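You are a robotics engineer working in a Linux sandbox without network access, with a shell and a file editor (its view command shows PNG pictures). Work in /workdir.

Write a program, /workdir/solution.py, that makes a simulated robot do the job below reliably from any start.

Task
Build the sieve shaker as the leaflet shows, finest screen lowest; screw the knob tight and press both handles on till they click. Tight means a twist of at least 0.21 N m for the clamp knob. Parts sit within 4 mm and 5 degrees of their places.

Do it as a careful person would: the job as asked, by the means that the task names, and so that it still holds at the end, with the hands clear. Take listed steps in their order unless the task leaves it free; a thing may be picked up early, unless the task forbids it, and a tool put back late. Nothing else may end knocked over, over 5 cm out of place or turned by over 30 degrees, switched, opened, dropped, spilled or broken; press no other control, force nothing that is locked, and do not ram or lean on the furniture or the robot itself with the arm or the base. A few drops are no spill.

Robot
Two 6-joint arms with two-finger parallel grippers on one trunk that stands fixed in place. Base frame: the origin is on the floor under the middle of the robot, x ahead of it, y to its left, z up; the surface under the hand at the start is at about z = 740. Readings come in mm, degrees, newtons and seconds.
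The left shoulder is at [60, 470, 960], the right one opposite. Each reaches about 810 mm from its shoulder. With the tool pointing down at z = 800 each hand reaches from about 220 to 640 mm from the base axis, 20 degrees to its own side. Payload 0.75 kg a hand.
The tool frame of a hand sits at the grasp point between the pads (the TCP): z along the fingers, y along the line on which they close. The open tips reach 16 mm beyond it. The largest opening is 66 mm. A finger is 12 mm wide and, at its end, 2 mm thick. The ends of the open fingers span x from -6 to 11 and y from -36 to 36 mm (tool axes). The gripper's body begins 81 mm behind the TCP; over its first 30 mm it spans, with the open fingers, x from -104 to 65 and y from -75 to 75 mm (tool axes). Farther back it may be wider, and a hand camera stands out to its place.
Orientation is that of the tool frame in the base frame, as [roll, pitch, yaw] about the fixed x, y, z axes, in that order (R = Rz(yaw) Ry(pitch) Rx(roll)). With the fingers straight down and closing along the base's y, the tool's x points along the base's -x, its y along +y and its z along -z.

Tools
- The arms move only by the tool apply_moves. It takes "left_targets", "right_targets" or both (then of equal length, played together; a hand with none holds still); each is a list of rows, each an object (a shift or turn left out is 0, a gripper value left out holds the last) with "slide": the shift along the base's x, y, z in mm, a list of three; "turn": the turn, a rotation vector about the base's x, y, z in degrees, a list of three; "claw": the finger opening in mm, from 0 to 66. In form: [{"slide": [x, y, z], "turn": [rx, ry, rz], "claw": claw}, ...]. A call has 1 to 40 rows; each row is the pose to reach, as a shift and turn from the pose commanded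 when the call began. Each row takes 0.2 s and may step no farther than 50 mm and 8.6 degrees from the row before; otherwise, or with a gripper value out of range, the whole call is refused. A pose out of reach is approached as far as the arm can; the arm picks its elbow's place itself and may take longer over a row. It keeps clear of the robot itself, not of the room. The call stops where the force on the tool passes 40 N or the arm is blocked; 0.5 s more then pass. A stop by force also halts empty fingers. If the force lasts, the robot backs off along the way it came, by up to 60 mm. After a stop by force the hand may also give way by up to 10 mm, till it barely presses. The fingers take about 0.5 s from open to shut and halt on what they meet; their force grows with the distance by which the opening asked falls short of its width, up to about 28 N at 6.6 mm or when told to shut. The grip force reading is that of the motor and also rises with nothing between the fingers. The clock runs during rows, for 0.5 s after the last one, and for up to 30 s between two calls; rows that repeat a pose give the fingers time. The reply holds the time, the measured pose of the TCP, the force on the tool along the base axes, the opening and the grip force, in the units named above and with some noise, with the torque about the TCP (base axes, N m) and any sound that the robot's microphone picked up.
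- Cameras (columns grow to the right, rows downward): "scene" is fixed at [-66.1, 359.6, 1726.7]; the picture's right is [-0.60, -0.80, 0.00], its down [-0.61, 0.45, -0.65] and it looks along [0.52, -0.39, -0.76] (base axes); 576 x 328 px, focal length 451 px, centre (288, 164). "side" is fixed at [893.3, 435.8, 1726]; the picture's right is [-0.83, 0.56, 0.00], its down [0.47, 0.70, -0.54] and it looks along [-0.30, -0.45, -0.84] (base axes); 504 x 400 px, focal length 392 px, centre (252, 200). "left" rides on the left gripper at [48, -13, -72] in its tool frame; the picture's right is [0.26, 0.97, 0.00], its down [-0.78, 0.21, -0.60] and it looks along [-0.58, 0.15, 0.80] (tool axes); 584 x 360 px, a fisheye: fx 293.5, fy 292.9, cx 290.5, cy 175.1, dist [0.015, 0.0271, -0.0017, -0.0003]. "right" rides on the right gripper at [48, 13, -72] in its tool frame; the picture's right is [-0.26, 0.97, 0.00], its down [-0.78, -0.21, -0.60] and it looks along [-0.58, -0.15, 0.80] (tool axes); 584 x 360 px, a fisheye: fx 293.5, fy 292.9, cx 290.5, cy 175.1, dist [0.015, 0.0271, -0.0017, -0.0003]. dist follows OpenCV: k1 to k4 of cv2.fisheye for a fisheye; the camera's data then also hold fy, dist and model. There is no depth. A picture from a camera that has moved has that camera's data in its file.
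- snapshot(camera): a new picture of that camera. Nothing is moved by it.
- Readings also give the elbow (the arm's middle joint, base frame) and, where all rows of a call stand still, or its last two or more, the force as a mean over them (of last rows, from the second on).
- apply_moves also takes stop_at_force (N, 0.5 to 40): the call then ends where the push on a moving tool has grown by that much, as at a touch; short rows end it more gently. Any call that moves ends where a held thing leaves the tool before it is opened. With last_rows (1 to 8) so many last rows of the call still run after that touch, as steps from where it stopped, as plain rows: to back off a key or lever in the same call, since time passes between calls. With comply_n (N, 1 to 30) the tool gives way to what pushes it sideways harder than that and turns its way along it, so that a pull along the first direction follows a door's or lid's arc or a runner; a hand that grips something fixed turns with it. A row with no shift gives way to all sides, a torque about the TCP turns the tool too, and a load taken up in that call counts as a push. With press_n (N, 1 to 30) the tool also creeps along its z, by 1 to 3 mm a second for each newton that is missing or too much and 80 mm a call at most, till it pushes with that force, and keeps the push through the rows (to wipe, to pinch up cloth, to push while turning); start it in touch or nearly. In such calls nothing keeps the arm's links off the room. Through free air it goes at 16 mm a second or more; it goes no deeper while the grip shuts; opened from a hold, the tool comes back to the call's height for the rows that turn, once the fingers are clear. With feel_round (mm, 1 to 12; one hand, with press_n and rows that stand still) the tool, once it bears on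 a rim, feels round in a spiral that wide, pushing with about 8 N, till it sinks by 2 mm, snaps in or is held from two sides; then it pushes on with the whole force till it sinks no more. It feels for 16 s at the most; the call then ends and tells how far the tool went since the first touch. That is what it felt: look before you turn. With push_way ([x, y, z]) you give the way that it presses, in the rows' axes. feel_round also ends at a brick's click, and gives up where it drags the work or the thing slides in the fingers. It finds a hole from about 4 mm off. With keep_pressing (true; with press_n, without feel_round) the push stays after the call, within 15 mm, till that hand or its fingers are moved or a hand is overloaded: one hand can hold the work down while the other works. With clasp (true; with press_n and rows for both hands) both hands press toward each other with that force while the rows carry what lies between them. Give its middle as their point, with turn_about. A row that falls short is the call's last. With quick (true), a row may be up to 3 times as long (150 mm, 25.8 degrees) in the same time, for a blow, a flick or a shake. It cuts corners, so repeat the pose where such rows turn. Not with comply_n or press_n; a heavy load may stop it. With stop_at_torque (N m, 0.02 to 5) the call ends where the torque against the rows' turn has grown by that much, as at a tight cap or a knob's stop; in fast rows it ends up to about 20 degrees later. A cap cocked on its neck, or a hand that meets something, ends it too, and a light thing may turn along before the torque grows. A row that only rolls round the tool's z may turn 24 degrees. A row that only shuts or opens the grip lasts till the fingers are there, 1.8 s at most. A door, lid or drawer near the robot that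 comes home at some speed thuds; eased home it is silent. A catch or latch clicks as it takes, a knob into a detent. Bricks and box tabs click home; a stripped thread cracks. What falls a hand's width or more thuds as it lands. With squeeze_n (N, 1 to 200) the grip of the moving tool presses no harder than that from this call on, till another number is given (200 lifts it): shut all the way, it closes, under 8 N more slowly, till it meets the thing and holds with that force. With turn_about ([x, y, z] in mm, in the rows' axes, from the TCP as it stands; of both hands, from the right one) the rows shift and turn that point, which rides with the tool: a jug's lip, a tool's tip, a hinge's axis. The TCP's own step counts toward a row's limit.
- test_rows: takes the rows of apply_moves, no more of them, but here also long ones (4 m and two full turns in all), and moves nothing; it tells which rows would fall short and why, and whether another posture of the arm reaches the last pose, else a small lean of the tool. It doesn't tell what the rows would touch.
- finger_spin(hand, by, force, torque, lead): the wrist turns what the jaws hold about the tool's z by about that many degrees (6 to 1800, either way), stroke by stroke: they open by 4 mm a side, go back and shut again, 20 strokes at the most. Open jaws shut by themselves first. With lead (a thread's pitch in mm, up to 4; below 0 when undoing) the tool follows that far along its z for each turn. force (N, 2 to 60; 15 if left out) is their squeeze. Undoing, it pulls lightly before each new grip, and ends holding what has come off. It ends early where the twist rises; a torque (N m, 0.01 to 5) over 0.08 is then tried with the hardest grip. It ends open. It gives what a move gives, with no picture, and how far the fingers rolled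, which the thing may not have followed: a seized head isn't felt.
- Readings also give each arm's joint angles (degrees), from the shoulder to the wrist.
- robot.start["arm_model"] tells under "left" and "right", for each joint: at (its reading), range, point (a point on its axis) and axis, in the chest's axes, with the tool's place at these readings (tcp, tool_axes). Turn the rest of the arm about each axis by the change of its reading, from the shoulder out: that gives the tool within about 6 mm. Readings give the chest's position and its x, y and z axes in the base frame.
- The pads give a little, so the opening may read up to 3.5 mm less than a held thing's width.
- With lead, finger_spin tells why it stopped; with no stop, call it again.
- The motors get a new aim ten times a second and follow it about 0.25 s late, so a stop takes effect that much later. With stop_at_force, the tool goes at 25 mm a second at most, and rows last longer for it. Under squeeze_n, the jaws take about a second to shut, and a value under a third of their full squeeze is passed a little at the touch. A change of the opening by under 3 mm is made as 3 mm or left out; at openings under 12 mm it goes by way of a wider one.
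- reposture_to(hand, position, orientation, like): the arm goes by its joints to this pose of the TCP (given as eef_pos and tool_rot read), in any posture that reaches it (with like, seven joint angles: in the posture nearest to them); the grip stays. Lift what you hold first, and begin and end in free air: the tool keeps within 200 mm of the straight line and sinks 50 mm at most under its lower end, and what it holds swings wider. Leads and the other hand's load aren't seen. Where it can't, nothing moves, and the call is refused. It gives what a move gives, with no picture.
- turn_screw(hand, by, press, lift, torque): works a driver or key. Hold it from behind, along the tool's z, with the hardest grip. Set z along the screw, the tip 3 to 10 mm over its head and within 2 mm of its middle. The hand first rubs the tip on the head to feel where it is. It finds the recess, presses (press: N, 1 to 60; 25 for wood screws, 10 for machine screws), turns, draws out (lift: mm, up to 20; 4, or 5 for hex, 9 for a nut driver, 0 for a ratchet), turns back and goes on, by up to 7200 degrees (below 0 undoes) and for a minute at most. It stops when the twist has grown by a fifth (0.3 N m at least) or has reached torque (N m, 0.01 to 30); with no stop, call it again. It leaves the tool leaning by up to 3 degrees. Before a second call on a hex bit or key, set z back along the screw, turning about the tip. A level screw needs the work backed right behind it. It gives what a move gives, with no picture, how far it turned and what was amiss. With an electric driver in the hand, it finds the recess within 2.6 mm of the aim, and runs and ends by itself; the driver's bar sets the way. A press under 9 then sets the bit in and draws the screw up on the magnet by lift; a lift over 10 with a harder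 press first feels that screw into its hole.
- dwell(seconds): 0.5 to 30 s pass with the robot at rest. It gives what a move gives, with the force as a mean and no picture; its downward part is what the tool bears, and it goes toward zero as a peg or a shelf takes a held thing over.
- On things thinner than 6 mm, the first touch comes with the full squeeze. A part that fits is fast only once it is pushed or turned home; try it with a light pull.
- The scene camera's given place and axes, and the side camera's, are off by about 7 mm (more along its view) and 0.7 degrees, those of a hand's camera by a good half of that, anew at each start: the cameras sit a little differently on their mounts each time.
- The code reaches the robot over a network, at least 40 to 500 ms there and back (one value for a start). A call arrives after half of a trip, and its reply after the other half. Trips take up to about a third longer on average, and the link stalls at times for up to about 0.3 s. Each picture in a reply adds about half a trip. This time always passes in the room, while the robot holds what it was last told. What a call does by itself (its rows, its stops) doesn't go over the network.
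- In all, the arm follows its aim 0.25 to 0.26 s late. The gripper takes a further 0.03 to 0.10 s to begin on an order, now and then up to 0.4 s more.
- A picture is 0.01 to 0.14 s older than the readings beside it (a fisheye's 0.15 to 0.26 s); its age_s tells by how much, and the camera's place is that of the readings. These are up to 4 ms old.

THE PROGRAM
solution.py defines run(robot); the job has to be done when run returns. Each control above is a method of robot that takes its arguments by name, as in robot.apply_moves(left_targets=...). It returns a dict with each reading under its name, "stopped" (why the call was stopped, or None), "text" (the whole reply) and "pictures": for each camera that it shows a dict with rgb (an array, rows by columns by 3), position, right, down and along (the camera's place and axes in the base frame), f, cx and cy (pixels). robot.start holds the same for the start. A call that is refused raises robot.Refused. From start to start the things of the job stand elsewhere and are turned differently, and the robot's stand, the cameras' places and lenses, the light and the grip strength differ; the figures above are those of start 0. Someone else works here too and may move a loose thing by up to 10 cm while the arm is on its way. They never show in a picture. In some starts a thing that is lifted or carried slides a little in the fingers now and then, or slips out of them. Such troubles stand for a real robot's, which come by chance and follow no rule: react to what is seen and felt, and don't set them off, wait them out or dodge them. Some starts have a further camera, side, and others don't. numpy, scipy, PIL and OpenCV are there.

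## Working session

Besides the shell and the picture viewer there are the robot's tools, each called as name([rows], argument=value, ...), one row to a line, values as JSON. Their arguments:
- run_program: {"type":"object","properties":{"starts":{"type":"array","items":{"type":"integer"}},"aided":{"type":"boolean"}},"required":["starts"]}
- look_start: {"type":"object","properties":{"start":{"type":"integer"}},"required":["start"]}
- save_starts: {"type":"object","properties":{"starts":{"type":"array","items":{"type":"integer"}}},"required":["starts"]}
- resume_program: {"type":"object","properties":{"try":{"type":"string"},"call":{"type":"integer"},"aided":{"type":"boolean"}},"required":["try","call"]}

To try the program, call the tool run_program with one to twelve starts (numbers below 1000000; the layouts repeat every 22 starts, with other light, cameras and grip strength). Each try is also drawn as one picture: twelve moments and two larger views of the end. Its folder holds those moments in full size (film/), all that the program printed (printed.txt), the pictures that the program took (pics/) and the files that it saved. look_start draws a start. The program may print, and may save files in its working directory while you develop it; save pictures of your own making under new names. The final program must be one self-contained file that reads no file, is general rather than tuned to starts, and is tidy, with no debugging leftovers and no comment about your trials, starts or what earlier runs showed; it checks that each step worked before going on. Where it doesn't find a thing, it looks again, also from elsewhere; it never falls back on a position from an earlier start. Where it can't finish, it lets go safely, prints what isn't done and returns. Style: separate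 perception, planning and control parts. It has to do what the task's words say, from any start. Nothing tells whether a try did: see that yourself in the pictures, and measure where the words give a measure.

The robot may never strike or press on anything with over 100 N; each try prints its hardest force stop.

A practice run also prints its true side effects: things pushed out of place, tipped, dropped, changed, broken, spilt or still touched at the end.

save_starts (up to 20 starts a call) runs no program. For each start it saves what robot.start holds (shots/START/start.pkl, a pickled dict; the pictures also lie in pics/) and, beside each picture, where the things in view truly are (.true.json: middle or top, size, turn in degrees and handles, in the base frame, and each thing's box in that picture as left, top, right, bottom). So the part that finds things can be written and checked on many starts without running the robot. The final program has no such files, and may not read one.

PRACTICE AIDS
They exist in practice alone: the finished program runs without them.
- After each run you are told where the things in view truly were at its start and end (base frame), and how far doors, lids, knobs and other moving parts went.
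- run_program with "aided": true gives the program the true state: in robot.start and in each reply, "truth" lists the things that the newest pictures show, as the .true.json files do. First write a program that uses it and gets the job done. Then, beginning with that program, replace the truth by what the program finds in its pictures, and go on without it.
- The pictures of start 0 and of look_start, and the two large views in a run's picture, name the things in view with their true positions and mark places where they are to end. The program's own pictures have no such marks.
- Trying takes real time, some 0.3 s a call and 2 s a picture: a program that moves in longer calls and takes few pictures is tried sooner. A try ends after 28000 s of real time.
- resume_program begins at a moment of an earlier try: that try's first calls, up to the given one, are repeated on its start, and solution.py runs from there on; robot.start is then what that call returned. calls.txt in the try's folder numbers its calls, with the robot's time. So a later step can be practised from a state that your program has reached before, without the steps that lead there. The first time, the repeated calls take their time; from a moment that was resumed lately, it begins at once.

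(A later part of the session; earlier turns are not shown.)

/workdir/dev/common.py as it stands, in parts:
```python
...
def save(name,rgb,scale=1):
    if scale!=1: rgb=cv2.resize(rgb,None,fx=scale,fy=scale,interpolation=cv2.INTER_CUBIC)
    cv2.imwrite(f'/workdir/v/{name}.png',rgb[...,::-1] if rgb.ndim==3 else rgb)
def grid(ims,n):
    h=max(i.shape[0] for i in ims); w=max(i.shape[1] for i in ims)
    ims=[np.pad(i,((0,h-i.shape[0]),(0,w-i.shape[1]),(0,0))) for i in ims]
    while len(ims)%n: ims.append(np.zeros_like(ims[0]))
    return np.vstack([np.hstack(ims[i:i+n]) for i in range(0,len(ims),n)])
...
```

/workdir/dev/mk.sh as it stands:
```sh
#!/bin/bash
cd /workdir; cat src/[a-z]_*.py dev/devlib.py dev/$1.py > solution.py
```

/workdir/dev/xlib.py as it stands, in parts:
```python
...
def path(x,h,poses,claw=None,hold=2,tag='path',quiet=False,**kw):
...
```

run_program(starts=[200,201,202,203,204,205,206,207,208,209,210,211])

```text
start 200: the program ran to its end; ended at 1009 s after 479 calls; force stops 0; side effects: none; picture: runs/028_start200/film.png
truly, at the start (base frame, mm): shaker base middle [589.0, -117.0, 837.0], turned -81.0 degrees; catch pan middle [440.0, 96.0, 755.0], turned -89.0 degrees; fine screen middle [618.0, -517.0, 755.0], turned -95.0 degrees; wooden hoop middle [650.0, 304.0, 755.0], turned -121.0 degrees; medium screen middle [414.0, 263.0, 755.0], turned -93.0 degrees; wooden hoop middle [445.0, -472.0, 755.0], turned -87.0 degrees; coarse screen middle [468.0, -332.0, 755.0], turned -86.0 degrees; wooden hoop middle [590.0, 116.0, 755.0], turned -87.0 degrees; shaker cover middle [648.0, -343.0, 754.0], turned -85.0 degrees; thick washer middle [469.0, -28.0, 745.0], turned -114.0 degrees; clamp knob middle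 [457.0, -139.0, 754.0], turned -98.0 degrees; wooden handle middle [393.0, -110.0, 776.0], turned -110.0 degrees; wooden handle middle [403.0, -191.0, 776.0], turned -109.0 degrees
truly, at the end (base frame, mm): shaker base middle [572.0, -345.0, 837.0], turned -95.0 degrees; catch pan middle [571.0, -345.0, 775.0], turned -121.0 degrees; fine screen middle [572.0, -344.0, 800.0], turned -127.0 degrees; wooden hoop middle [571.0, -345.0, 877.0], turned 161.0 degrees; medium screen middle [571.0, -345.0, 834.0], turned 148.0 degrees; wooden hoop middle [571.0, -345.0, 843.0], turned -76.0 degrees; coarse screen middle [571.0, -346.0, 868.0], turned -136.0 degrees; wooden hoop middle [571.0, -344.0, 809.0], turned -134.0 degrees; shaker cover middle [572.0, -345.0, 900.0], turned -69.0 degrees; thick washer middle [571.0, -345.0, 920.0], turned -123.0 degrees; clamp knob middle [572.0, -345.0, 939.0], turned 27.0 degrees; wooden handle middle [562.0, -444.0, 796.0], turned -90.0 degrees; wooden handle middle [581.0, -245.0, 796.0], turned -164.0 degrees
The knob is tight: its twist reads 0.53 N m.
The sieve shaker is built.

start 201: the program ran to its end; ended at 324 s after 140 calls; force stops 0; side effects: none; picture: runs/028_start201/film.png
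truly, at the start (base frame, mm): shaker base middle [566.0, -122.0, 837.0], turned -89.0 degrees; catch pan middle [365.0, 88.0, 755.0], turned -102.0 degrees; fine screen middle [629.0, -540.0, 755.0], turned -109.0 degrees; wooden hoop middle [726.0, 278.0, 755.0], turned -97.0 degrees; medium screen middle [362.0, 252.0, 755.0], turned -97.0 degrees; wooden hoop middle [454.0, -507.0, 755.0], turned -96.0 degrees; coarse screen middle [427.0, -354.0, 755.0], turned -86.0 degrees; wooden hoop middle [635.0, 103.0, 755.0], turned -116.0 degrees; shaker cover middle [639.0, -343.0, 754.0], turned -87.0 degrees; thick washer middle [469.0, -105.0, 745.0], turned -89.0 degrees; clamp knob middle [455.0, -159.0, 754.0], turned -69.0 degrees; wooden handle middle [490.0, 87.0, 776.0], turned -65.0 degrees; wooden handle middle [531.0, -295.0, 776.0], turned -105.0 degrees
truly, at the end (base frame, mm): shaker base middle [566.0, -122.0, 837.0], turned -89.0 degrees; catch pan middle [332.0, 15.0, 755.0], turned -96.0 degrees; fine screen middle [629.0, -540.0, 755.0], turned -109.0 degrees; wooden hoop middle [726.0, 278.0, 755.0], turned -97.0 degrees; medium screen middle [362.0, 252.0, 755.0], turned -97.0 degrees; wooden hoop middle [454.0, -507.0, 755.0], turned -96.0 degrees; coarse screen middle [427.0, -354.0, 755.0], turned -86.0 degrees; wooden hoop middle [635.0, 103.0, 755.0], turned -116.0 degrees; shaker cover middle [639.0, -343.0, 754.0], turned -87.0 degrees; thick washer middle [469.0, -105.0, 745.0], turned -89.0 degrees; clamp knob middle [455.0, -159.0, 754.0], turned -69.0 degrees; wooden handle middle [490.0, 87.0, 776.0], turned -65.0 degrees; wooden handle middle [531.0, -295.0, 776.0], turned -105.0 degrees
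Stopped, as the fingers missed the pan. Not done: pan, fine screen, hoop 1, medium screen, hoop 2, coarse screen, hoop 3, cover, washer, knob, a look at the pegs, handle 1, pressing handle 1 home, handle 2, pressing handle 2 home, last look.

start 202: the program ran to its end; ended at 930 s after 521 calls; force stops 0; side effects: none; picture: runs/028_start202/film.png
truly, at the start (base frame, mm): shaker base middle [580.0, -77.0, 837.0], turned -81.0 degrees; catch pan middle [498.0, 136.0, 755.0], turned -98.0 degrees; fine screen middle [744.0, -512.0, 755.0], turned -96.0 degrees; wooden hoop middle [636.0, 297.0, 755.0], turned -90.0 degrees; medium screen middle [424.0, 310.0, 755.0], turned -60.0 degrees; wooden hoop middle [431.0, -490.0, 755.0], turned -101.0 degrees; coarse screen middle [406.0, -324.0, 755.0], turned -87.0 degrees; wooden hoop middle [646.0, 161.0, 755.0], turned -98.0 degrees; shaker cover middle [638.0, -312.0, 754.0], turned -87.0 degrees; thick washer middle [458.0, -85.0, 745.0], turned -79.0 degrees; clamp knob middle [463.0, -147.0, 754.0], turned -93.0 degrees; wooden handle middle [457.0, -14.0, 776.0], turned -56.0 degrees; wooden handle middle [539.0, -296.0, 776.0], turned -56.0 degrees
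truly, at the end (base frame, mm): shaker base middle [570.0, -373.0, 837.0], turned -97.0 degrees; catch pan middle [570.0, -373.0, 775.0], turned -149.0 degrees; fine screen middle [571.0, -372.0, 800.0], turned -79.0 degrees; wooden hoop middle [572.0, -372.0, 843.0], turned -157.0 degrees; medium screen middle [571.0, -372.0, 834.0], turned -116.0 degrees; wooden hoop middle [572.0, -372.0, 877.0], turned -60.0 degrees; coarse screen middle [571.0, -372.0, 868.0], turned -68.0 degrees; wooden hoop middle [572.0, -372.0, 809.0], turned -149.0 degrees; shaker cover middle [571.0, -372.0, 900.0], turned -132.0 degrees; thick washer middle [569.0, -372.0, 920.0], turned -141.0 degrees; clamp knob middle [570.0, -373.0, 939.0], turned -24.0 degrees; wooden handle middle [558.0, -472.0, 796.0], turned -51.0 degrees; wooden handle middle [582.0, -273.0, 796.0], turned -98.0 degrees
The knob is tight: its twist reads 0.41 N m.
The sieve shaker is built.

start 203: the program ran to its end; ended at 983 s after 478 calls; force stops 0; side effects: none; picture: runs/028_start203/film.png
truly, at the start (base frame, mm): shaker base middle [585.0, -114.0, 837.0], turned -92.0 degrees; catch pan middle [400.0, 141.0, 755.0], turned -67.0 degrees; fine screen middle [605.0, -514.0, 755.0], turned -117.0 degrees; wooden hoop middle [643.0, 271.0, 755.0], turned -98.0 degrees; medium screen middle [493.0, 332.0, 755.0], turned -92.0 degrees; wooden hoop middle [377.0, -486.0, 755.0], turned -100.0 degrees; coarse screen middle [448.0, -328.0, 755.0], turned -79.0 degrees; wooden hoop middle [633.0, 101.0, 755.0], turned -107.0 degrees; shaker cover middle [635.0, -341.0, 754.0], turned -95.0 degrees; thick washer middle [414.0, -104.0, 745.0], turned -57.0 degrees; clamp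 knob middle [474.0, -164.0, 754.0], turned -59.0 degrees; wooden handle middle [435.0, -18.0, 776.0], turned -92.0 degrees; wooden handle middle [393.0, -165.0, 776.0], turned -108.0 degrees
truly, at the end (base frame, mm): shaker base middle [569.0, -349.0, 837.0], turned -98.0 degrees; catch pan middle [569.0, -349.0, 775.0], turned -51.0 degrees; fine screen middle [569.0, -348.0, 800.0], turned -134.0 degrees; wooden hoop middle [568.0, -349.0, 843.0], turned -151.0 degrees; medium screen middle [568.0, -348.0, 834.0], turned -45.0 degrees; wooden hoop middle [568.0, -350.0, 877.0], turned -96.0 degrees; coarse screen middle [568.0, -349.0, 868.0], turned -119.0 degrees; wooden hoop middle [568.0, -348.0, 809.0], turned 141.0 degrees; shaker cover middle [568.0, -349.0, 900.0], turned -100.0 degrees; thick washer middle [568.0, -350.0, 920.0], turned -15.0 degrees; clamp knob middle [569.0, -349.0, 939.0], turned 35.0 degrees; wooden handle middle [555.0, -448.0, 796.0], turned -80.0 degrees; wooden handle middle [582.0, -250.0, 796.0], turned -167.0 degrees
The knob is tight: its twist reads 0.53 N m.
The sieve shaker is built.

start 204: the program ran to its end; ended at 886 s after 492 calls; force stops 0; side effects: none; picture: runs/028_start204/film.png
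truly, at the start (base frame, mm): shaker base middle [579.0, -96.0, 837.0], turned -86.0 degrees; catch pan middle [389.0, 128.0, 755.0], turned -85.0 degrees; fine screen middle [636.0, -478.0, 755.0], turned -88.0 degrees; wooden hoop middle [684.0, 315.0, 755.0], turned -79.0 degrees; medium screen middle [477.0, 308.0, 755.0], turned -81.0 degrees; wooden hoop middle [426.0, -487.0, 755.0], turned -121.0 degrees; coarse screen middle [470.0, -320.0, 755.0], turned -72.0 degrees; wooden hoop middle [639.0, 139.0, 755.0], turned -105.0 degrees; shaker cover middle [647.0, -321.0, 754.0], turned -84.0 degrees; thick washer middle [445.0, -70.0, 745.0], turned -57.0 degrees; clamp knob middle [461.0, -167.0, 754.0], turned -86.0 degrees; wooden handle middle [521.0, 102.0, 776.0], turned -97.0 degrees; wooden handle middle [388.0, -103.0, 776.0], turned -104.0 degrees
truly, at the end (base frame, mm): shaker base middle [569.0, -354.0, 837.0], turned -99.0 degrees; catch pan middle [569.0, -354.0, 775.0], turned -107.0 degrees; fine screen middle [569.0, -354.0, 800.0], turned -119.0 degrees; wooden hoop middle [568.0, -354.0, 877.0], turned 147.0 degrees; medium screen middle [569.0, -354.0, 834.0], turned 116.0 degrees; wooden hoop middle [568.0, -354.0, 843.0], turned -110.0 degrees; coarse screen middle [568.0, -354.0, 868.0], turned -117.0 degrees; wooden hoop middle [569.0, -354.0, 809.0], turned -169.0 degrees; shaker cover middle [568.0, -354.0, 900.0], turned -104.0 degrees; thick washer middle [568.0, -354.0, 920.0], turned -50.0 degrees; clamp knob middle [569.0, -354.0, 939.0], turned -36.0 degrees; wooden handle middle [554.0, -453.0, 796.0], turned -154.0 degrees; wooden handle middle [584.0, -255.0, 796.0], turned -167.0 degrees
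The knob is tight: its twist reads 0.54 N m.
The sieve shaker is built.

start 205: the program ran to its end; ended at 1139 s after 506 calls; force stops 0; side effects: none; picture: runs/028_start205/film.png
truly, at the start (base frame, mm): shaker base middle [615.0, -94.0, 837.0], turned -80.0 degrees; catch pan middle [408.0, 106.0, 755.0], turned -98.0 degrees; fine screen middle [656.0, -516.0, 755.0], turned -87.0 degrees; wooden hoop middle [666.0, 288.0, 755.0], turned -88.0 degrees; medium screen middle [454.0, 320.0, 755.0], turned -124.0 degrees; wooden hoop middle [418.0, -503.0, 755.0], turned -79.0 degrees; coarse screen middle [411.0, -348.0, 755.0], turned -79.0 degrees; wooden hoop middle [634.0, 128.0, 755.0], turned -71.0 degrees; shaker cover middle [636.0, -325.0, 754.0], turned -99.0 degrees; thick washer middle [452.0, -85.0, 745.0], turned -122.0 degrees; clamp knob middle [485.0, -188.0, 754.0], turned -104.0 degrees; wooden handle middle [397.0, -28.0, 776.0], turned -74.0 degrees; wooden handle middle [382.0, -159.0, 776.0], turned -74.0 degrees
truly, at the end (base frame, mm): shaker base middle [571.0, -392.0, 837.0], turned -96.0 degrees; catch pan middle [571.0, -392.0, 775.0], turned -78.0 degrees; fine screen middle [572.0, -392.0, 800.0], turned -65.0 degrees; wooden hoop middle [571.0, -392.0, 843.0], turned 174.0 degrees; medium screen middle [571.0, -392.0, 834.0], turned 180.0 degrees; wooden hoop middle [571.0, -393.0, 877.0], turned -66.0 degrees; coarse screen middle [571.0, -392.0, 868.0], turned -144.0 degrees; wooden hoop middle [571.0, -393.0, 809.0], turned 170.0 degrees; shaker cover middle [571.0, -392.0, 900.0], turned -67.0 degrees; thick washer middle [570.0, -392.0, 920.0], turned 154.0 degrees; clamp knob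 middle [571.0, -392.0, 939.0], turned -30.0 degrees; wooden handle middle [561.0, -491.0, 796.0], turned -64.0 degrees; wooden handle middle [581.0, -292.0, 796.0], turned -128.0 degrees
The knob is tight: its twist reads 0.49 N m.
The sieve shaker is built.

start 206: the program ran to its end; ended at 983 s after 470 calls; force stops 0; side effects: none; picture: runs/028_start206/film.png
truly, at the start (base frame, mm): shaker base middle [607.0, -113.0, 837.0], turned -86.0 degrees; catch pan middle [412.0, 136.0, 755.0], turned -63.0 degrees; fine screen middle [669.0, -512.0, 755.0], turned -78.0 degrees; wooden hoop middle [709.0, 283.0, 755.0], turned -118.0 degrees; medium screen middle [437.0, 312.0, 755.0], turned -95.0 degrees; wooden hoop middle [487.0, -500.0, 755.0], turned -84.0 degrees; coarse screen middle [385.0, -322.0, 755.0], turned -112.0 degrees; wooden hoop middle [609.0, 115.0, 755.0], turned -57.0 degrees; shaker cover middle [641.0, -333.0, 754.0], turned -100.0 degrees; thick washer middle [494.0, -178.0, 745.0], turned -73.0 degrees; clamp knob middle [412.0, -131.0, 754.0], turned -63.0 degrees; wooden handle middle [418.0, 30.0, 776.0], turned -89.0 degrees; wooden handle middle [390.0, -190.0, 776.0], turned -119.0 degrees
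truly, at the end (base frame, mm): shaker base middle [570.0, -395.0, 837.0], turned -97.0 degrees; catch pan middle [570.0, -394.0, 775.0], turned -113.0 degrees; fine screen middle [571.0, -394.0, 800.0], turned -50.0 degrees; wooden hoop middle [570.0, -396.0, 877.0], turned 87.0 degrees; medium screen middle [570.0, -395.0, 834.0], turned -99.0 degrees; wooden hoop middle [570.0, -396.0, 843.0], turned -59.0 degrees; coarse screen middle [570.0, -395.0, 868.0], turned -84.0 degrees; wooden hoop middle [571.0, -395.0, 809.0], turned -156.0 degrees; shaker cover middle [570.0, -395.0, 900.0], turned -71.0 degrees; thick washer middle [570.0, -395.0, 920.0], turned -125.0 degrees; clamp knob middle [570.0, -395.0, 939.0], turned 20.0 degrees; wooden handle middle [558.0, -494.0, 796.0], turned -76.0 degrees; wooden handle middle [582.0, -295.0, 796.0], turned -172.0 degrees
The knob is tight: its twist reads 0.51 N m.
The sieve shaker is built.

start 207: the program ran to its end; ended at 948 s after 492 calls; force stops 0; side effects: none; picture: runs/028_start207/film.png
truly, at the start (base frame, mm): shaker base middle [567.0, -94.0, 837.0], turned -86.0 degrees; catch pan middle [407.0, 110.0, 755.0], turned -104.0 degrees; fine screen middle [583.0, -515.0, 755.0], turned -98.0 degrees; wooden hoop middle [663.0, 335.0, 755.0], turned -116.0 degrees; medium screen middle [422.0, 274.0, 755.0], turned -114.0 degrees; wooden hoop middle [422.0, -506.0, 755.0], turned -117.0 degrees; coarse screen middle [439.0, -309.0, 755.0], turned -97.0 degrees; wooden hoop middle [636.0, 114.0, 755.0], turned -88.0 degrees; shaker cover middle [721.0, -332.0, 754.0], turned -76.0 degrees; thick washer middle [429.0, -72.0, 745.0], turned -88.0 degrees; clamp knob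 middle [426.0, -129.0, 754.0], turned -96.0 degrees; wooden handle middle [424.0, -11.0, 776.0], turned -84.0 degrees; wooden handle middle [425.0, -190.0, 776.0], turned -117.0 degrees
truly, at the end (base frame, mm): shaker base middle [578.0, -424.0, 837.0], turned -90.0 degrees; catch pan middle [578.0, -424.0, 775.0], turned -154.0 degrees; fine screen middle [577.0, -424.0, 800.0], turned -70.0 degrees; wooden hoop middle [578.0, -424.0, 843.0], turned -165.0 degrees; medium screen middle [578.0, -424.0, 834.0], turned -100.0 degrees; wooden hoop middle [577.0, -425.0, 877.0], turned -90.0 degrees; coarse screen middle [578.0, -424.0, 868.0], turned -76.0 degrees; wooden hoop middle [578.0, -424.0, 809.0], turned 163.0 degrees; shaker cover middle [578.0, -424.0, 900.0], turned -88.0 degrees; thick washer middle [577.0, -424.0, 920.0], turned -133.0 degrees; clamp knob middle [578.0, -424.0, 939.0], turned -37.0 degrees; wooden handle middle [577.0, -524.0, 796.0], turned -74.0 degrees; wooden handle middle [579.0, -324.0, 796.0], turned -158.0 degrees
The knob is tight: its twist reads 0.56 N m.
The sieve shaker is built.

start 208: the program ran to its end; ended at 879 s after 480 calls; force stops 0; side effects: none; picture: runs/028_start208/film.png
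truly, at the start (base frame, mm): shaker base middle [582.0, -106.0, 837.0], turned -84.0 degrees; catch pan middle [460.0, 109.0, 755.0], turned -99.0 degrees; fine screen middle [603.0, -528.0, 755.0], turned -93.0 degrees; wooden hoop middle [682.0, 318.0, 755.0], turned -75.0 degrees; medium screen middle [435.0, 279.0, 755.0], turned -119.0 degrees; wooden hoop middle [450.0, -511.0, 755.0], turned -108.0 degrees; coarse screen middle [467.0, -336.0, 755.0], turned -113.0 degrees; wooden hoop middle [616.0, 122.0, 755.0], turned -79.0 degrees; shaker cover middle [650.0, -345.0, 754.0], turned -97.0 degrees; thick washer middle [409.0, -118.0, 745.0], turned -70.0 degrees; clamp knob middle [467.0, -113.0, 754.0], turned -87.0 degrees; wooden handle middle [410.0, -50.0, 776.0], turned -102.0 degrees; wooden handle middle [404.0, -200.0, 776.0], turned -107.0 degrees
truly, at the end (base frame, mm): shaker base middle [566.0, -345.0, 837.0], turned -93.0 degrees; catch pan middle [566.0, -345.0, 775.0], turned -78.0 degrees; fine screen middle [567.0, -345.0, 800.0], turned -61.0 degrees; wooden hoop middle [565.0, -346.0, 877.0], turned -129.0 degrees; medium screen middle [566.0, -346.0, 834.0], turned 130.0 degrees; wooden hoop middle [566.0, -346.0, 843.0], turned -80.0 degrees; coarse screen middle [566.0, -345.0, 868.0], turned -88.0 degrees; wooden hoop middle [566.0, -345.0, 809.0], turned -115.0 degrees; shaker cover middle [566.0, -345.0, 900.0], turned -72.0 degrees; thick washer middle [566.0, -345.0, 920.0], turned -49.0 degrees; clamp knob middle [566.0, -345.0, 939.0], turned -34.0 degrees; wooden handle middle [560.0, -445.0, 796.0], turned -82.0 degrees; wooden handle middle [572.0, -245.0, 796.0], turned -153.0 degrees
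The knob is tight: its twist reads 0.45 N m.
The sieve shaker is built.

start 209: the program ran to its end; ended at 1008 s after 500 calls; force stops 0; side effects: none; picture: runs/028_start209/film.png
truly, at the start (base frame, mm): shaker base middle [592.0, -126.0, 837.0], turned -86.0 degrees; catch pan middle [424.0, 125.0, 755.0], turned -114.0 degrees; fine screen middle [641.0, -510.0, 755.0], turned -125.0 degrees; wooden hoop middle [672.0, 320.0, 755.0], turned -101.0 degrees; medium screen middle [472.0, 322.0, 755.0], turned -114.0 degrees; wooden hoop middle [449.0, -509.0, 755.0], turned -64.0 degrees; coarse screen middle [429.0, -343.0, 755.0], turned -83.0 degrees; wooden hoop middle [638.0, 156.0, 755.0], turned -105.0 degrees; shaker cover middle [640.0, -337.0, 754.0], turned -87.0 degrees; thick washer middle [409.0, -96.0, 745.0], turned -76.0 degrees; clamp knob middle [473.0, -146.0, 754.0], turned -59.0 degrees; wooden handle middle [402.0, -3.0, 776.0], turned -130.0 degrees; wooden handle middle [398.0, -146.0, 776.0], turned -89.0 degrees
truly, at the end (base frame, mm): shaker base middle [576.0, -367.0, 837.0], turned -99.0 degrees; catch pan middle [575.0, -367.0, 775.0], turned -154.0 degrees; fine screen middle [576.0, -367.0, 800.0], turned -101.0 degrees; wooden hoop middle [575.0, -368.0, 877.0], turned 144.0 degrees; medium screen middle [575.0, -367.0, 834.0], turned 170.0 degrees; wooden hoop middle [576.0, -368.0, 843.0], turned -53.0 degrees; coarse screen middle [575.0, -367.0, 868.0], turned -148.0 degrees; wooden hoop middle [576.0, -367.0, 809.0], turned 88.0 degrees; shaker cover middle [575.0, -367.0, 900.0], turned -70.0 degrees; thick washer middle [575.0, -367.0, 920.0], turned -47.0 degrees; clamp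 knob middle [576.0, -367.0, 939.0], turned 24.0 degrees; wooden handle middle [560.0, -466.0, 796.0], turned -121.0 degrees; wooden handle middle [591.0, -268.0, 796.0], turned -151.0 degrees
The knob is tight: its twist reads 0.55 N m.
The sieve shaker is built.

start 210: the program ran to its end; ended at 869 s after 489 calls; force stops 0; side effects: none; picture: runs/028_start210/film.png
truly, at the start (base frame, mm): shaker base middle [579.0, -83.0, 837.0], turned -90.0 degrees; catch pan middle [459.0, 141.0, 755.0], turned -73.0 degrees; fine screen middle [641.0, -479.0, 755.0], turned -99.0 degrees; wooden hoop middle [644.0, 270.0, 755.0], turned -98.0 degrees; medium screen middle [474.0, 332.0, 755.0], turned -87.0 degrees; wooden hoop middle [492.0, -530.0, 755.0], turned -89.0 degrees; coarse screen middle [481.0, -321.0, 755.0], turned -107.0 degrees; wooden hoop middle [675.0, 121.0, 755.0], turned -96.0 degrees; shaker cover middle [636.0, -294.0, 754.0], turned -88.0 degrees; thick washer middle [459.0, -52.0, 745.0], turned -98.0 degrees; clamp knob middle [420.0, -128.0, 754.0], turned -93.0 degrees; wooden handle middle [387.0, -65.0, 776.0], turned -94.0 degrees; wooden handle middle [475.0, -186.0, 776.0], turned -81.0 degrees
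truly, at the end (base frame, mm): shaker base middle [571.0, -358.0, 837.0], turned -94.0 degrees; catch pan middle [571.0, -358.0, 775.0], turned -107.0 degrees; fine screen middle [571.0, -358.0, 800.0], turned -67.0 degrees; wooden hoop middle [570.0, -358.0, 843.0], turned -159.0 degrees; medium screen middle [571.0, -357.0, 834.0], turned -122.0 degrees; wooden hoop middle [571.0, -358.0, 877.0], turned -40.0 degrees; coarse screen middle [571.0, -357.0, 868.0], turned -85.0 degrees; wooden hoop middle [571.0, -358.0, 809.0], turned -86.0 degrees; shaker cover middle [570.0, -357.0, 900.0], turned -49.0 degrees; thick washer middle [570.0, -357.0, 920.0], turned -138.0 degrees; clamp knob middle [571.0, -358.0, 939.0], turned -86.0 degrees; wooden handle middle [563.0, -457.0, 796.0], turned -86.0 degrees; wooden handle middle [578.0, -258.0, 796.0], turned -127.0 degrees
The knob is tight: its twist reads 0.50 N m.
The sieve shaker is built.

start 211: the program ran to its end; ended at 953 s after 478 calls; force stops 0; side effects: none; picture: runs/028_start211/film.png
truly, at the start (base frame, mm): shaker base middle [605.0, -116.0, 837.0], turned -82.0 degrees; catch pan middle [452.0, 114.0, 755.0], turned -73.0 degrees; fine screen middle [622.0, -496.0, 755.0], turned -95.0 degrees; wooden hoop middle [650.0, 326.0, 755.0], turned -60.0 degrees; medium screen middle [490.0, 264.0, 755.0], turned -94.0 degrees; wooden hoop middle [403.0, -509.0, 755.0], turned -57.0 degrees; coarse screen middle [462.0, -336.0, 755.0], turned -88.0 degrees; wooden hoop middle [675.0, 140.0, 755.0], turned -90.0 degrees; shaker cover middle [628.0, -350.0, 754.0], turned -91.0 degrees; thick washer middle [475.0, -61.0, 745.0], turned -62.0 degrees; clamp knob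 middle [430.0, -137.0, 754.0], turned -93.0 degrees; wooden handle middle [398.0, -29.0, 776.0], turned -104.0 degrees; wooden handle middle [448.0, -214.0, 776.0], turned -121.0 degrees
truly, at the end (base frame, mm): shaker base middle [575.0, -369.0, 837.0], turned -98.0 degrees; catch pan middle [575.0, -369.0, 775.0], turned -63.0 degrees; fine screen middle [576.0, -368.0, 800.0], turned -129.0 degrees; wooden hoop middle [575.0, -369.0, 843.0], turned -139.0 degrees; medium screen middle [575.0, -369.0, 834.0], turned -88.0 degrees; wooden hoop middle [575.0, -369.0, 877.0], turned -58.0 degrees; coarse screen middle [575.0, -369.0, 868.0], turned -140.0 degrees; wooden hoop middle [575.0, -369.0, 809.0], turned -90.0 degrees; shaker cover middle [575.0, -369.0, 900.0], turned -62.0 degrees; thick washer middle [575.0, -369.0, 920.0], turned -110.0 degrees; clamp knob middle [575.0, -369.0, 939.0], turned -28.0 degrees; wooden handle middle [560.0, -468.0, 796.0], turned -156.0 degrees; wooden handle middle [590.0, -270.0, 796.0], turned -173.0 degrees
The knob is tight: its twist reads 0.53 N m.
The sieve shaker is built.
```

```bash
cd /workdir/runs/028_start201; ls; ls pics | head -80; cut -c1-220 calls.txt | sed -n 24,145p
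```

```text
calls.txt
film
film.png
pics
printed.txt
solution.py
000_left.json
000_left.png
000_right.json
000_right.png
000_scene.json
000_scene.png
000_side.json
000_side.png
003_left.json
003_left.png
006_left.json
006_left.png
008_left.json
008_left.png
011_left.json
011_left.png
013_left.json
013_left.png
016_left.json
016_left.png
021_right.json
021_right.png
023_right.json
023_right.png
026_right.json
026_right.png
028_right.json
028_right.png
030_right.json
030_right.png
033_right.json
033_right.png
038_right.json
038_right.png
042_left.json
042_left.png
044_left.json
044_left.png
047_left.json
047_left.png
051_right.json
051_right.png
064_left.json
064_left.png
066_left.json
066_left.png
069_left.json
069_left.png
073_right.json
073_right.png
077_right.json
077_right.png
091_left.json
091_left.png
093_left.json
093_left.png
096_left.json
096_left.png
098_right.json
098_right.png
102_right.json
102_right.png
116_left.json
116_left.png
118_left.json
118_left.png
120_left.json
120_left.png
123_right.json
123_right.png
126_right.json
126_right.png
140_left.json
140_left.png
142_left.json
142_left.png
144_left.json
144_left.png
147_right.json
147_right.png
24 36.5 s apply_moves
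25 36.7 s snapshot
26 39.9 s apply_moves
27 40.0 s snapshot
28 43.7 s apply_moves
29 78.0 s apply_moves
30 78.2 s snapshot
31 82.9 s apply_moves
32 86.2 s apply_moves
33 86.4 s snapshot
34 90.0 s apply_moves
35 90.2 s snapshot
36 93.8 s apply_moves
37 93.9 s snapshot
38 102.2 s apply_moves
39 105.7 s apply_moves
40 105.8 s snapshot
41 107.0 s reposture_to
42 107.8 s apply_moves
43 109.3 s apply_moves
44 111.8 s apply_moves
45 113.1 s apply_moves
46 114.3 s apply_moves
47 115.6 s apply_moves
48 118.1 s apply_moves
49 121.6 s apply_moves
50 121.8 s snapshot
51 125.3 s apply_moves
52 125.5 s snapshot
53 129.1 s apply_moves
54 129.3 s snapshot
55 134.3 s reposture_to
56 137.8 s apply_moves
57 138.0 s snapshot
58 144.7 s apply_moves
59 148.7 s apply_moves
60 148.8 s snapshot
61 150.0 s reposture_to
62 150.9 s apply_moves
63 153.8 s apply_moves
64 155.5 s apply_moves
65 156.8 s apply_moves
66 157.6 s apply_moves
67 158.9 s apply_moves
68 161.4 s apply_moves
69 162.2 s reposture_to
70 166.0 s apply_moves
71 169.5 s apply_moves
72 169.7 s snapshot
73 173.4 s apply_moves
74 173.6 s snapshot
75 177.1 s apply_moves
76 177.3 s snapshot
77 183.7 s apply_moves
78 183.9 s snapshot
79 190.6 s apply_moves
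80 194.6 s apply_moves
81 194.7 s snapshot
82 195.9 s reposture_to
83 196.8 s apply_moves
84 199.8 s apply_moves
85 201.4 s apply_moves
86 202.7 s apply_moves
87 203.6 s apply_moves
88 204.9 s apply_moves
89 207.2 s apply_moves
90 208.1 s reposture_to
91 211.9 s apply_moves
92 215.4 s apply_moves
93 215.6 s snapshot
94 219.2 s apply_moves
95 219.3 s snapshot
96 222.9 s apply_moves
97 223.1 s snapshot
98 229.6 s apply_moves
99 229.8 s snapshot
100 236.6 s apply_moves
101 240.7 s apply_moves
102 240.8 s snapshot
103 242.0 s reposture_to
104 242.9 s apply_moves
105 245.7 s apply_moves
106 247.5 s apply_moves
107 248.7 s apply_moves
108 249.6 s apply_moves
109 250.9 s apply_moves
110 252.9 s apply_moves
111 253.9 s reposture_to
112 257.6 s apply_moves
113 261.1 s apply_moves
114 261.3 s snapshot
115 264.9 s apply_moves
116 265.0 s snapshot
117 268.6 s apply_moves
118 268.8 s snapshot
119 274.9 s apply_moves
120 275.0 s snapshot
121 281.6 s apply_moves
122 286.0 s apply_moves
123 286.1 s snapshot
124 287.3 s reposture_to
125 288.2 s apply_moves
126 290.8 s apply_moves
127 292.3 s apply_moves
128 293.6 s apply_moves
129 294.5 s apply_moves
130 295.8 s apply_moves
131 298.1 s apply_moves
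132 299.0 s reposture_to
133 302.9 s apply_moves
134 306.4 s apply_moves
135 306.6 s snapshot
136 310.2 s apply_moves
137 310.3 s snapshot
138 314.1 s apply_moves
139 314.3 s snapshot
140 324.0 s apply_moves
```

View /workdir/runs/028_start201/film.png

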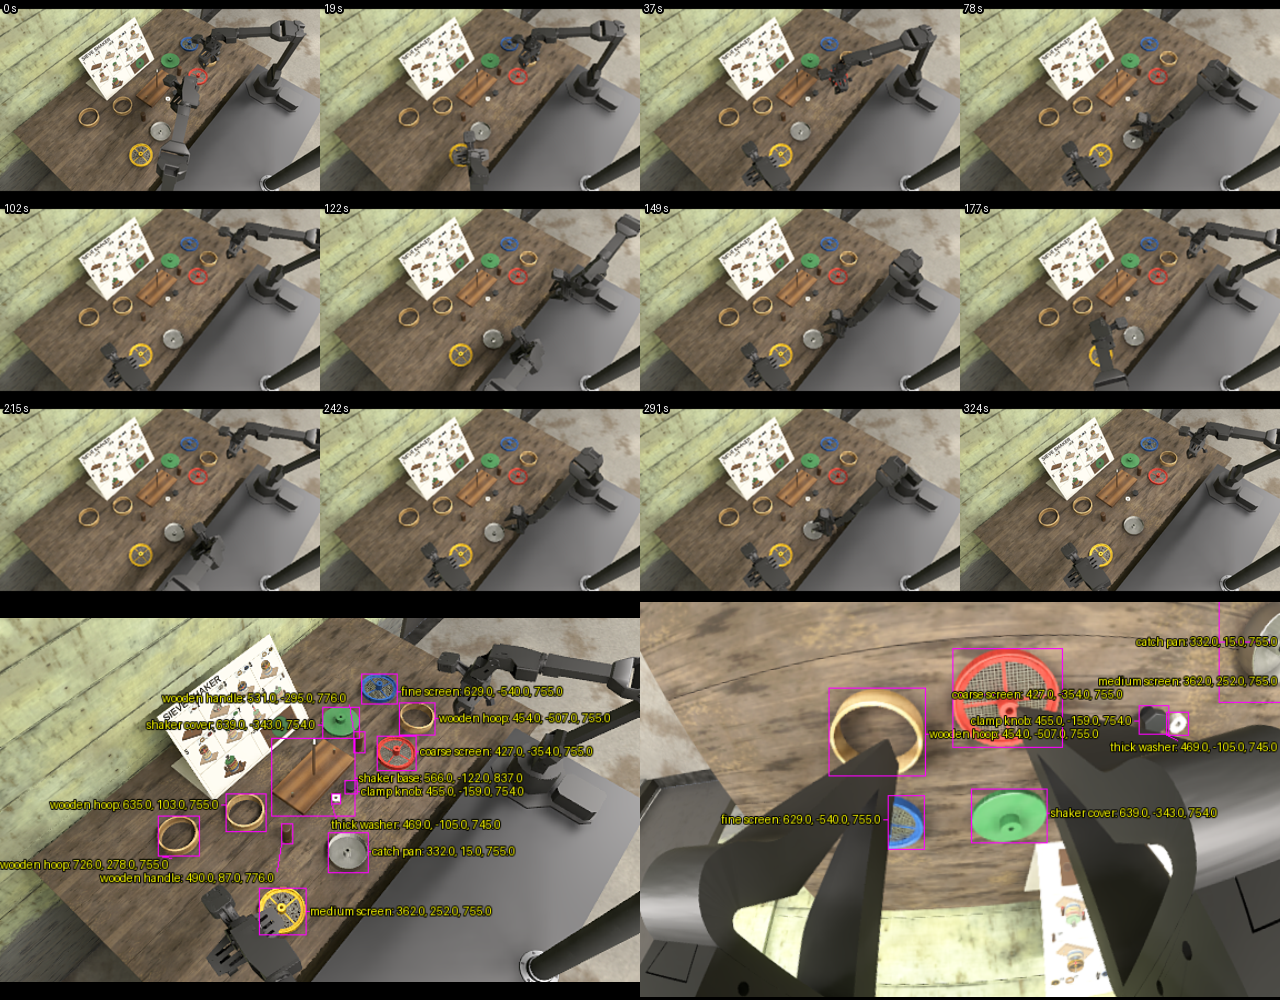

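```bash
cd /workdir; dev/mk.sh y1; cat dev/sh.py; cat dev/S.py
```

```text
import sys
from common import *
L=runlog(sys.argv[1]); P=[(i,r['tag'],c,p['rgb']) for i,r in enumerate(L) for c,p in r.get('pictures',{}).items() if i]
sel=sys.argv[2] if len(sys.argv)>2 else ':'
if ':' in sel: P=eval('P[%s]'%sel)
elif sel[0].isdigit(): P=[p for p in P if p[0] in eval('['+sel+']')]
else: P=[p for p in P if any(s in p[1]+'/'+p[2] for s in sel.split(','))]
n=int(sys.argv[3]) if len(sys.argv)>3 else 3; s=float(sys.argv[4]) if len(sys.argv)>4 else 1
out=[]
for i,t,c,im in P[:24]:
    im=gam(im[::-1,::-1] if c in('left','right') else im); im=cv2.resize(im,None,fx=s,fy=s,interpolation=cv2.INTER_CUBIC if s>1 else cv2.INTER_AREA); cv2.putText(im,f'{i} {t} {c}',(4,14),0,.5,(255,255,0),1); out.append(im)
save('a',grid(out,n)); print(len(P))
import glob,pickle,time,sys
exec(compile(''.join(open(f).read() for f in sorted(glob.glob('/workdir/src/[a-z]_*.py'))),'src','exec'))
from common import load,runlog,save,grid,gam,alltruth
np.set_printoptions(precision=2,suppress=True,linewidth=200)
KIND={'shaker base':(BASE,'board'),'catch pan':(PAN,'steel'),'fine screen':(SCREEN,'blue'),'medium screen':(SCREEN,'yellow'),'coarse screen':(SCREEN,'red'),'shaker cover':(COVER,'green'),'wooden hoop':(HOOP,'beech'),'thick washer':(WASHER,'white'),'clamp knob':(KNOB,'black'),'wooden handle':(HANDLE,'walnut')}
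def tpose(t): return pose([*t['centre'][:2],t['foot_top_z'][0]],about_z(t['yaw']))
def drawv(v,items,s=1.5):
    im=gam(np.clip(v.rgb,0,255)).copy(); im[v.free==0]//=2
    im=cv2.resize(im,None,fx=s,fy=s,interpolation=cv2.INTER_CUBIC)
    for it in items:
        sh,P,col=it[:3]; pts=visible_edges(v,[(sh,np.eye(4))],P,it[3] if len(it)>3 else [])[0]
        for u in v.pixels(apply(P,pts)): cv2.circle(im,tuple(np.round((u+.5)*s-.5).astype(int).tolist()),1,col,-1)
    return np.ascontiguousarray(im[::-1,::-1])
def world_at(run,call):
    St=pickle.load(open(f'/workdir/runs/{run}/state_{call}.pkl','rb')); M={h:ArmModel(h) for h in('left','right')}; W=World(list(M.values()))
    for m,d in zip(M.values(),St['arms']): m.error=d['error']; W.table_tones[m]=d['tone']
    for t,d in zip(W.things,St['things']): vars(t).update(d)
    W.leaflet_distance=St['leaf']; return M,W
def Jof(M,r,h): return M[h].read_joints(pose(r[h+'_eef_pos'],Rotation.from_euler('xyz',r[h+'_tool_rot'],degrees=True).as_matrix()))
def view_at(L,i,M,W):
    (c,p),=L[i]['pictures'].items(); o='left' if c=='right' else 'right'; j=i
    while 'left_eef_pos' not in L[j]: j-=1
    v=View(p,M[c],Jof(M,L[j],c),L[j][c+'_width']); v.mask_robot(arm_balls(M[o],Jof(M,L[j],o),gripper_balls(M[o],L[j][o+'_width']))); v.table_tone=W.table_tones[M[c]]; return v
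```

run_program(starts=[201], aided=true)

```text
start 201: the program ran to its end; ended at 924 s after 491 calls; force stops 0; side effects: none; picture: runs/029_start201/film.png
truly, at the start (base frame, mm): shaker base middle [566.0, -122.0, 837.0], turned -89.0 degrees; catch pan middle [365.0, 88.0, 755.0], turned -102.0 degrees; fine screen middle [629.0, -540.0, 755.0], turned -109.0 degrees; wooden hoop middle [726.0, 278.0, 755.0], turned -97.0 degrees; medium screen middle [362.0, 252.0, 755.0], turned -97.0 degrees; wooden hoop middle [454.0, -507.0, 755.0], turned -96.0 degrees; coarse screen middle [427.0, -354.0, 755.0], turned -86.0 degrees; wooden hoop middle [635.0, 103.0, 755.0], turned -116.0 degrees; shaker cover middle [639.0, -343.0, 754.0], turned -87.0 degrees; thick washer middle [469.0, -105.0, 745.0], turned -89.0 degrees; clamp knob middle [455.0, -159.0, 754.0], turned -69.0 degrees; wooden handle middle [490.0, 87.0, 776.0], turned -65.0 degrees; wooden handle middle [531.0, -295.0, 776.0], turned -105.0 degrees
truly, at the end (base frame, mm): shaker base middle [582.0, -405.0, 837.0], turned -88.0 degrees; catch pan middle [581.0, -405.0, 775.0], turned -128.0 degrees; fine screen middle [582.0, -405.0, 800.0], turned -65.0 degrees; wooden hoop middle [581.0, -406.0, 877.0], turned -86.0 degrees; medium screen middle [582.0, -405.0, 834.0], turned -125.0 degrees; wooden hoop middle [582.0, -406.0, 843.0], turned -49.0 degrees; coarse screen middle [582.0, -405.0, 868.0], turned -50.0 degrees; wooden hoop middle [582.0, -405.0, 809.0], turned -89.0 degrees; shaker cover middle [581.0, -405.0, 900.0], turned -114.0 degrees; thick washer middle [581.0, -405.0, 920.0], turned -15.0 degrees; clamp knob middle [582.0, -405.0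, 939.0], turned 22.0 degrees; wooden handle middle [585.0, -505.0, 796.0], turned -98.0 degrees; wooden handle middle [578.0, -306.0, 796.0], turned -128.0 degrees
The knob is tight: its twist reads 0.51 N m.
DONE
```

```bash
cd /workdir; head -40 runs/029_start201/notes.txt | cut -c1-240; sed -n 1,70p runs/029_start201/calls.txt | awk '{printf "%s:%s:%s ", $1,$2,substr($4,1,4)}'; echo;  sed -n 1,70p runs/028_start201/calls.txt | awk '{printf "%s:%s:%s ", $1,$2,substr($4,1,4)}'; cat runs/028_start201/pics/051_right.json
```

```text
28 survey missing=[]
28 == state finding the parts t=45
30 approach pan right (53, 0) d=(0.40 -0.27 0.74)
36 load d=(0.04 0.79 -0.51 -0.33 0.10 0.00) e=(0.65 0.62) w=19.30
38 watch shift=(-0.62 0.74 0.38 0.07) base=(0.57 0.92) part=(0.49 0.46) mis=(-1.14 0.41 -0.84)
41 thread miss=(-0.76 -0.72 -0.90)
47 seat miss=(0.69 0.45 4.0) tilt=0.29
51 check pan off=(0.35 -0.58 -0.55) tilt=0.18 e=(0.63 0.75)
51 == state pan t=123
53 approach fine screen right (52, 0) d=(0.51 -0.20 -0.31)
59 load d=(0.15 0.19 0.03 0.85 -0.13 0.00) e=(0.77 0.61) w=19.50
61 watch shift=(-0.68 -0.45 -0.77 -0.19) base=(0.54 0.95) part=(0.76 0.62) mis=(-0.29 0.14 0.37)
64 thread miss=(-0.34 0.60 1.35)
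69 seat miss=(0.81 -0.16 4.5) tilt=0.42
73 check fine screen off=(-0.69 -0.30 0.35) tilt=0.02 e=(0.79 0.71)
73 == state fine screen t=169
75 approach hoop left (45, -1) d=(1.03 -1.36 0.90)
82 load d=(-0.40 -1.99 0.31 0.36 1.39 -0.00) e=(0.73 0.53) w=5.00
91 approach hoop right (45, 1) d=(-0.03 -0.38 1.00)
97 load d=(1.37 -1.44 2.46 1.15 -3.5 -0.00) e=(0.70 0.45) w=4.20
99 watch shift=(-1.03 -0.65 0.69 0.38) base=(0.58 0.97) part=(0.57 0.46) mis=(-0.05 0.04 -1.22)
105 seat miss=(0.57 0.86 5.4) tilt=0.63
109 check hoop off=(-0.85 0.35 0.64) tilt=0.06 e=(0.77 0.76)
109 == state hoop 1 t=246
111 approach medium screen left (45, 0) d=(0.71 0.26 1.36)
118 load d=(-0.24 1.66 1.09 0.55 0.25 0.01) e=(0.77 0.58) w=19.50
127 approach medium screen right (45, 0) d=(-0.40 -0.07 1.17)
133 load d=(-0.02 0.27 0.08 0.40 0.27 0.00) e=(0.81 0.55) w=20.80
135 watch shift=(-1.79 -0.66 0.99 0.61) base=(0.65 0.97) part=(0.73 0.68) mis=(-0.21 0.58 1.01)
138 thread miss=(0.78 -0.82 0.32)
142 seat miss=(0.18 -0.64 2.18) tilt=0.29
146 check medium screen off=(-0.41 -0.46 -0.57) tilt=0.22 e=(0.76 0.63)
146 == state medium screen t=324
148 approach hoop right (45, 1) d=(-0.47 -0.54 0.11)
153 load d=(0.62 -0.93 0.57 0.73 -1.67 -0.00) e=(0.66 0.48) w=4.20
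155 watch shift=(-1.92 -0.85 -0.15 0.85) base=(0.67 0.97) part=(0.54 0.50) mis=(-0.02 0.00 -0.29)
160 seat miss=(1.67 0.54 3.7) tilt=0.32
164 check hoop off=(-1.00 0.62 0.39) tilt=0.13 e=(0.73 0.76)
164 == state hoop 2 t=358
166 approach coarse screen right (45, 0) d=(-0.26 0.14 0.20)
1:0.8:repo 2:3.7:appl 3:3.9:snap 4:6.3:appl 5:6.5:snap 6:9.8:appl 7:10.0:snap 8:12.3:appl 9:12.4:snap 10:15.3:appl 11:15.4:snap 12:18.9:appl 13:19.0:snap 14:21.6:appl 15:25.0:repo 16:26.9:appl 17:27.0:snap 18:29.6:appl 19:29.8:snap 20:32.6:appl 21:32.8:snap 22:34.8:appl 23:34.9:snap 24:37.5:appl 25:37.7:snap 26:40.9:appl 27:41.0:snap 28:44.6:appl 29:78.9:appl 30:79.0:snap 31:82.0:appl 32:83.3:appl 33:84.6:appl 34:86.0:appl 35:93.0:appl 36:93.2:snap 37:97.2:appl 38:97.3:snap 39:99.2:appl 40:104.8:appl 41:105.9:appl 42:107.8:appl 43:109.7:appl 44:111.6:appl 45:113.5:appl 46:114.7:appl 47:118.4:appl 48:119.3:appl 49:120.6:appl 50:122.8:appl 51:123.0:snap 52:128.7:appl 53:128.9:snap 54:131.8:appl 55:133.1:appl 56:134.4:appl 57:135.9:appl 58:143.0:appl 59:143.1:snap 60:144.6:appl 61:144.8:snap 62:146.8:appl 63:152.4:appl 64:153.7:appl 65:155.6:appl 66:157.5:appl 67:159.4:appl 68:160.9:appl 69:164.6:appl 70:165.4:appl 
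1:0.8:repo 2:3.7:appl 3:3.9:snap 4:6.3:appl 5:6.4:snap 6:9.8:appl 7:9.9:snap 8:12.1:appl 9:12.3:snap 10:15.1:appl 11:15.2:snap 12:18.6:appl 13:18.8:snap 14:21.4:appl 15:24.2:repo 16:26.1:appl 17:26.3:snap 18:28.9:appl 19:29.0:snap 20:31.6:appl 21:31.7:snap 22:33.7:appl 23:34.0:snap 24:36.5:appl 25:36.7:snap 26:39.9:appl 27:40.0:snap 28:43.7:appl 29:78.0:appl 30:78.2:snap 31:82.9:appl 32:86.2:appl 33:86.4:snap 34:90.0:appl 35:90.2:snap 36:93.8:appl 37:93.9:snap 38:102.2:appl 39:105.7:appl 40:105.8:snap 41:107.0:repo 42:107.8:appl 43:109.3:appl 44:111.8:appl 45:113.1:appl 46:114.3:appl 47:115.6:appl 48:118.1:appl 49:121.6:appl 50:121.8:snap 51:125.3:appl 52:125.5:snap 53:129.1:appl 54:129.3:snap 55:134.3:repo 56:137.8:appl 57:138.0:snap 58:144.7:appl 59:148.7:appl 60:148.8:snap 61:150.0:repo 62:150.9:appl 63:153.8:appl 64:155.5:appl 65:156.8:appl 66:157.6:appl 67:158.9:appl 68:161.4:appl 69:162.2:repo 70:166.0:appl {"position": [161.2, -35.9, 839.6], "right": [-0.4791, 0.8605, 0.1728], "down": [0.1482, -0.1147, 0.9823], "along": [0.8651, 0.4963, -0.0726], "f": 293.5, "cx": 290.5, "cy": 175.1, "fy": 292.9, "dist": [0.015, 0.0271, -0.0017, -0.0003], "model": "fisheye", "age_s": 0.202}
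```

```bash
cd /workdir/dev; cat > /tmp/p.py <<'E'
import sys; sys.path.insert(0,'/workdir/dev')
from common import *
out=[]
for n in sys.argv[2].split(','):
    import glob
    f=glob.glob(f'/workdir/runs/{sys.argv[1]}/pics/{int(n):03d}_*.png')[0]
    im=cv2.imread(f)[::-1,::-1,::-1].copy(); cv2.putText(im,f.split('/')[-1],(4,14),0,.5,(255,255,0),1); out.append(im)
save('a',grid(out,2))
E
python3 /tmp/p.py 028_start201 38,51,77,102,126,47
```

```text
(no output)
```

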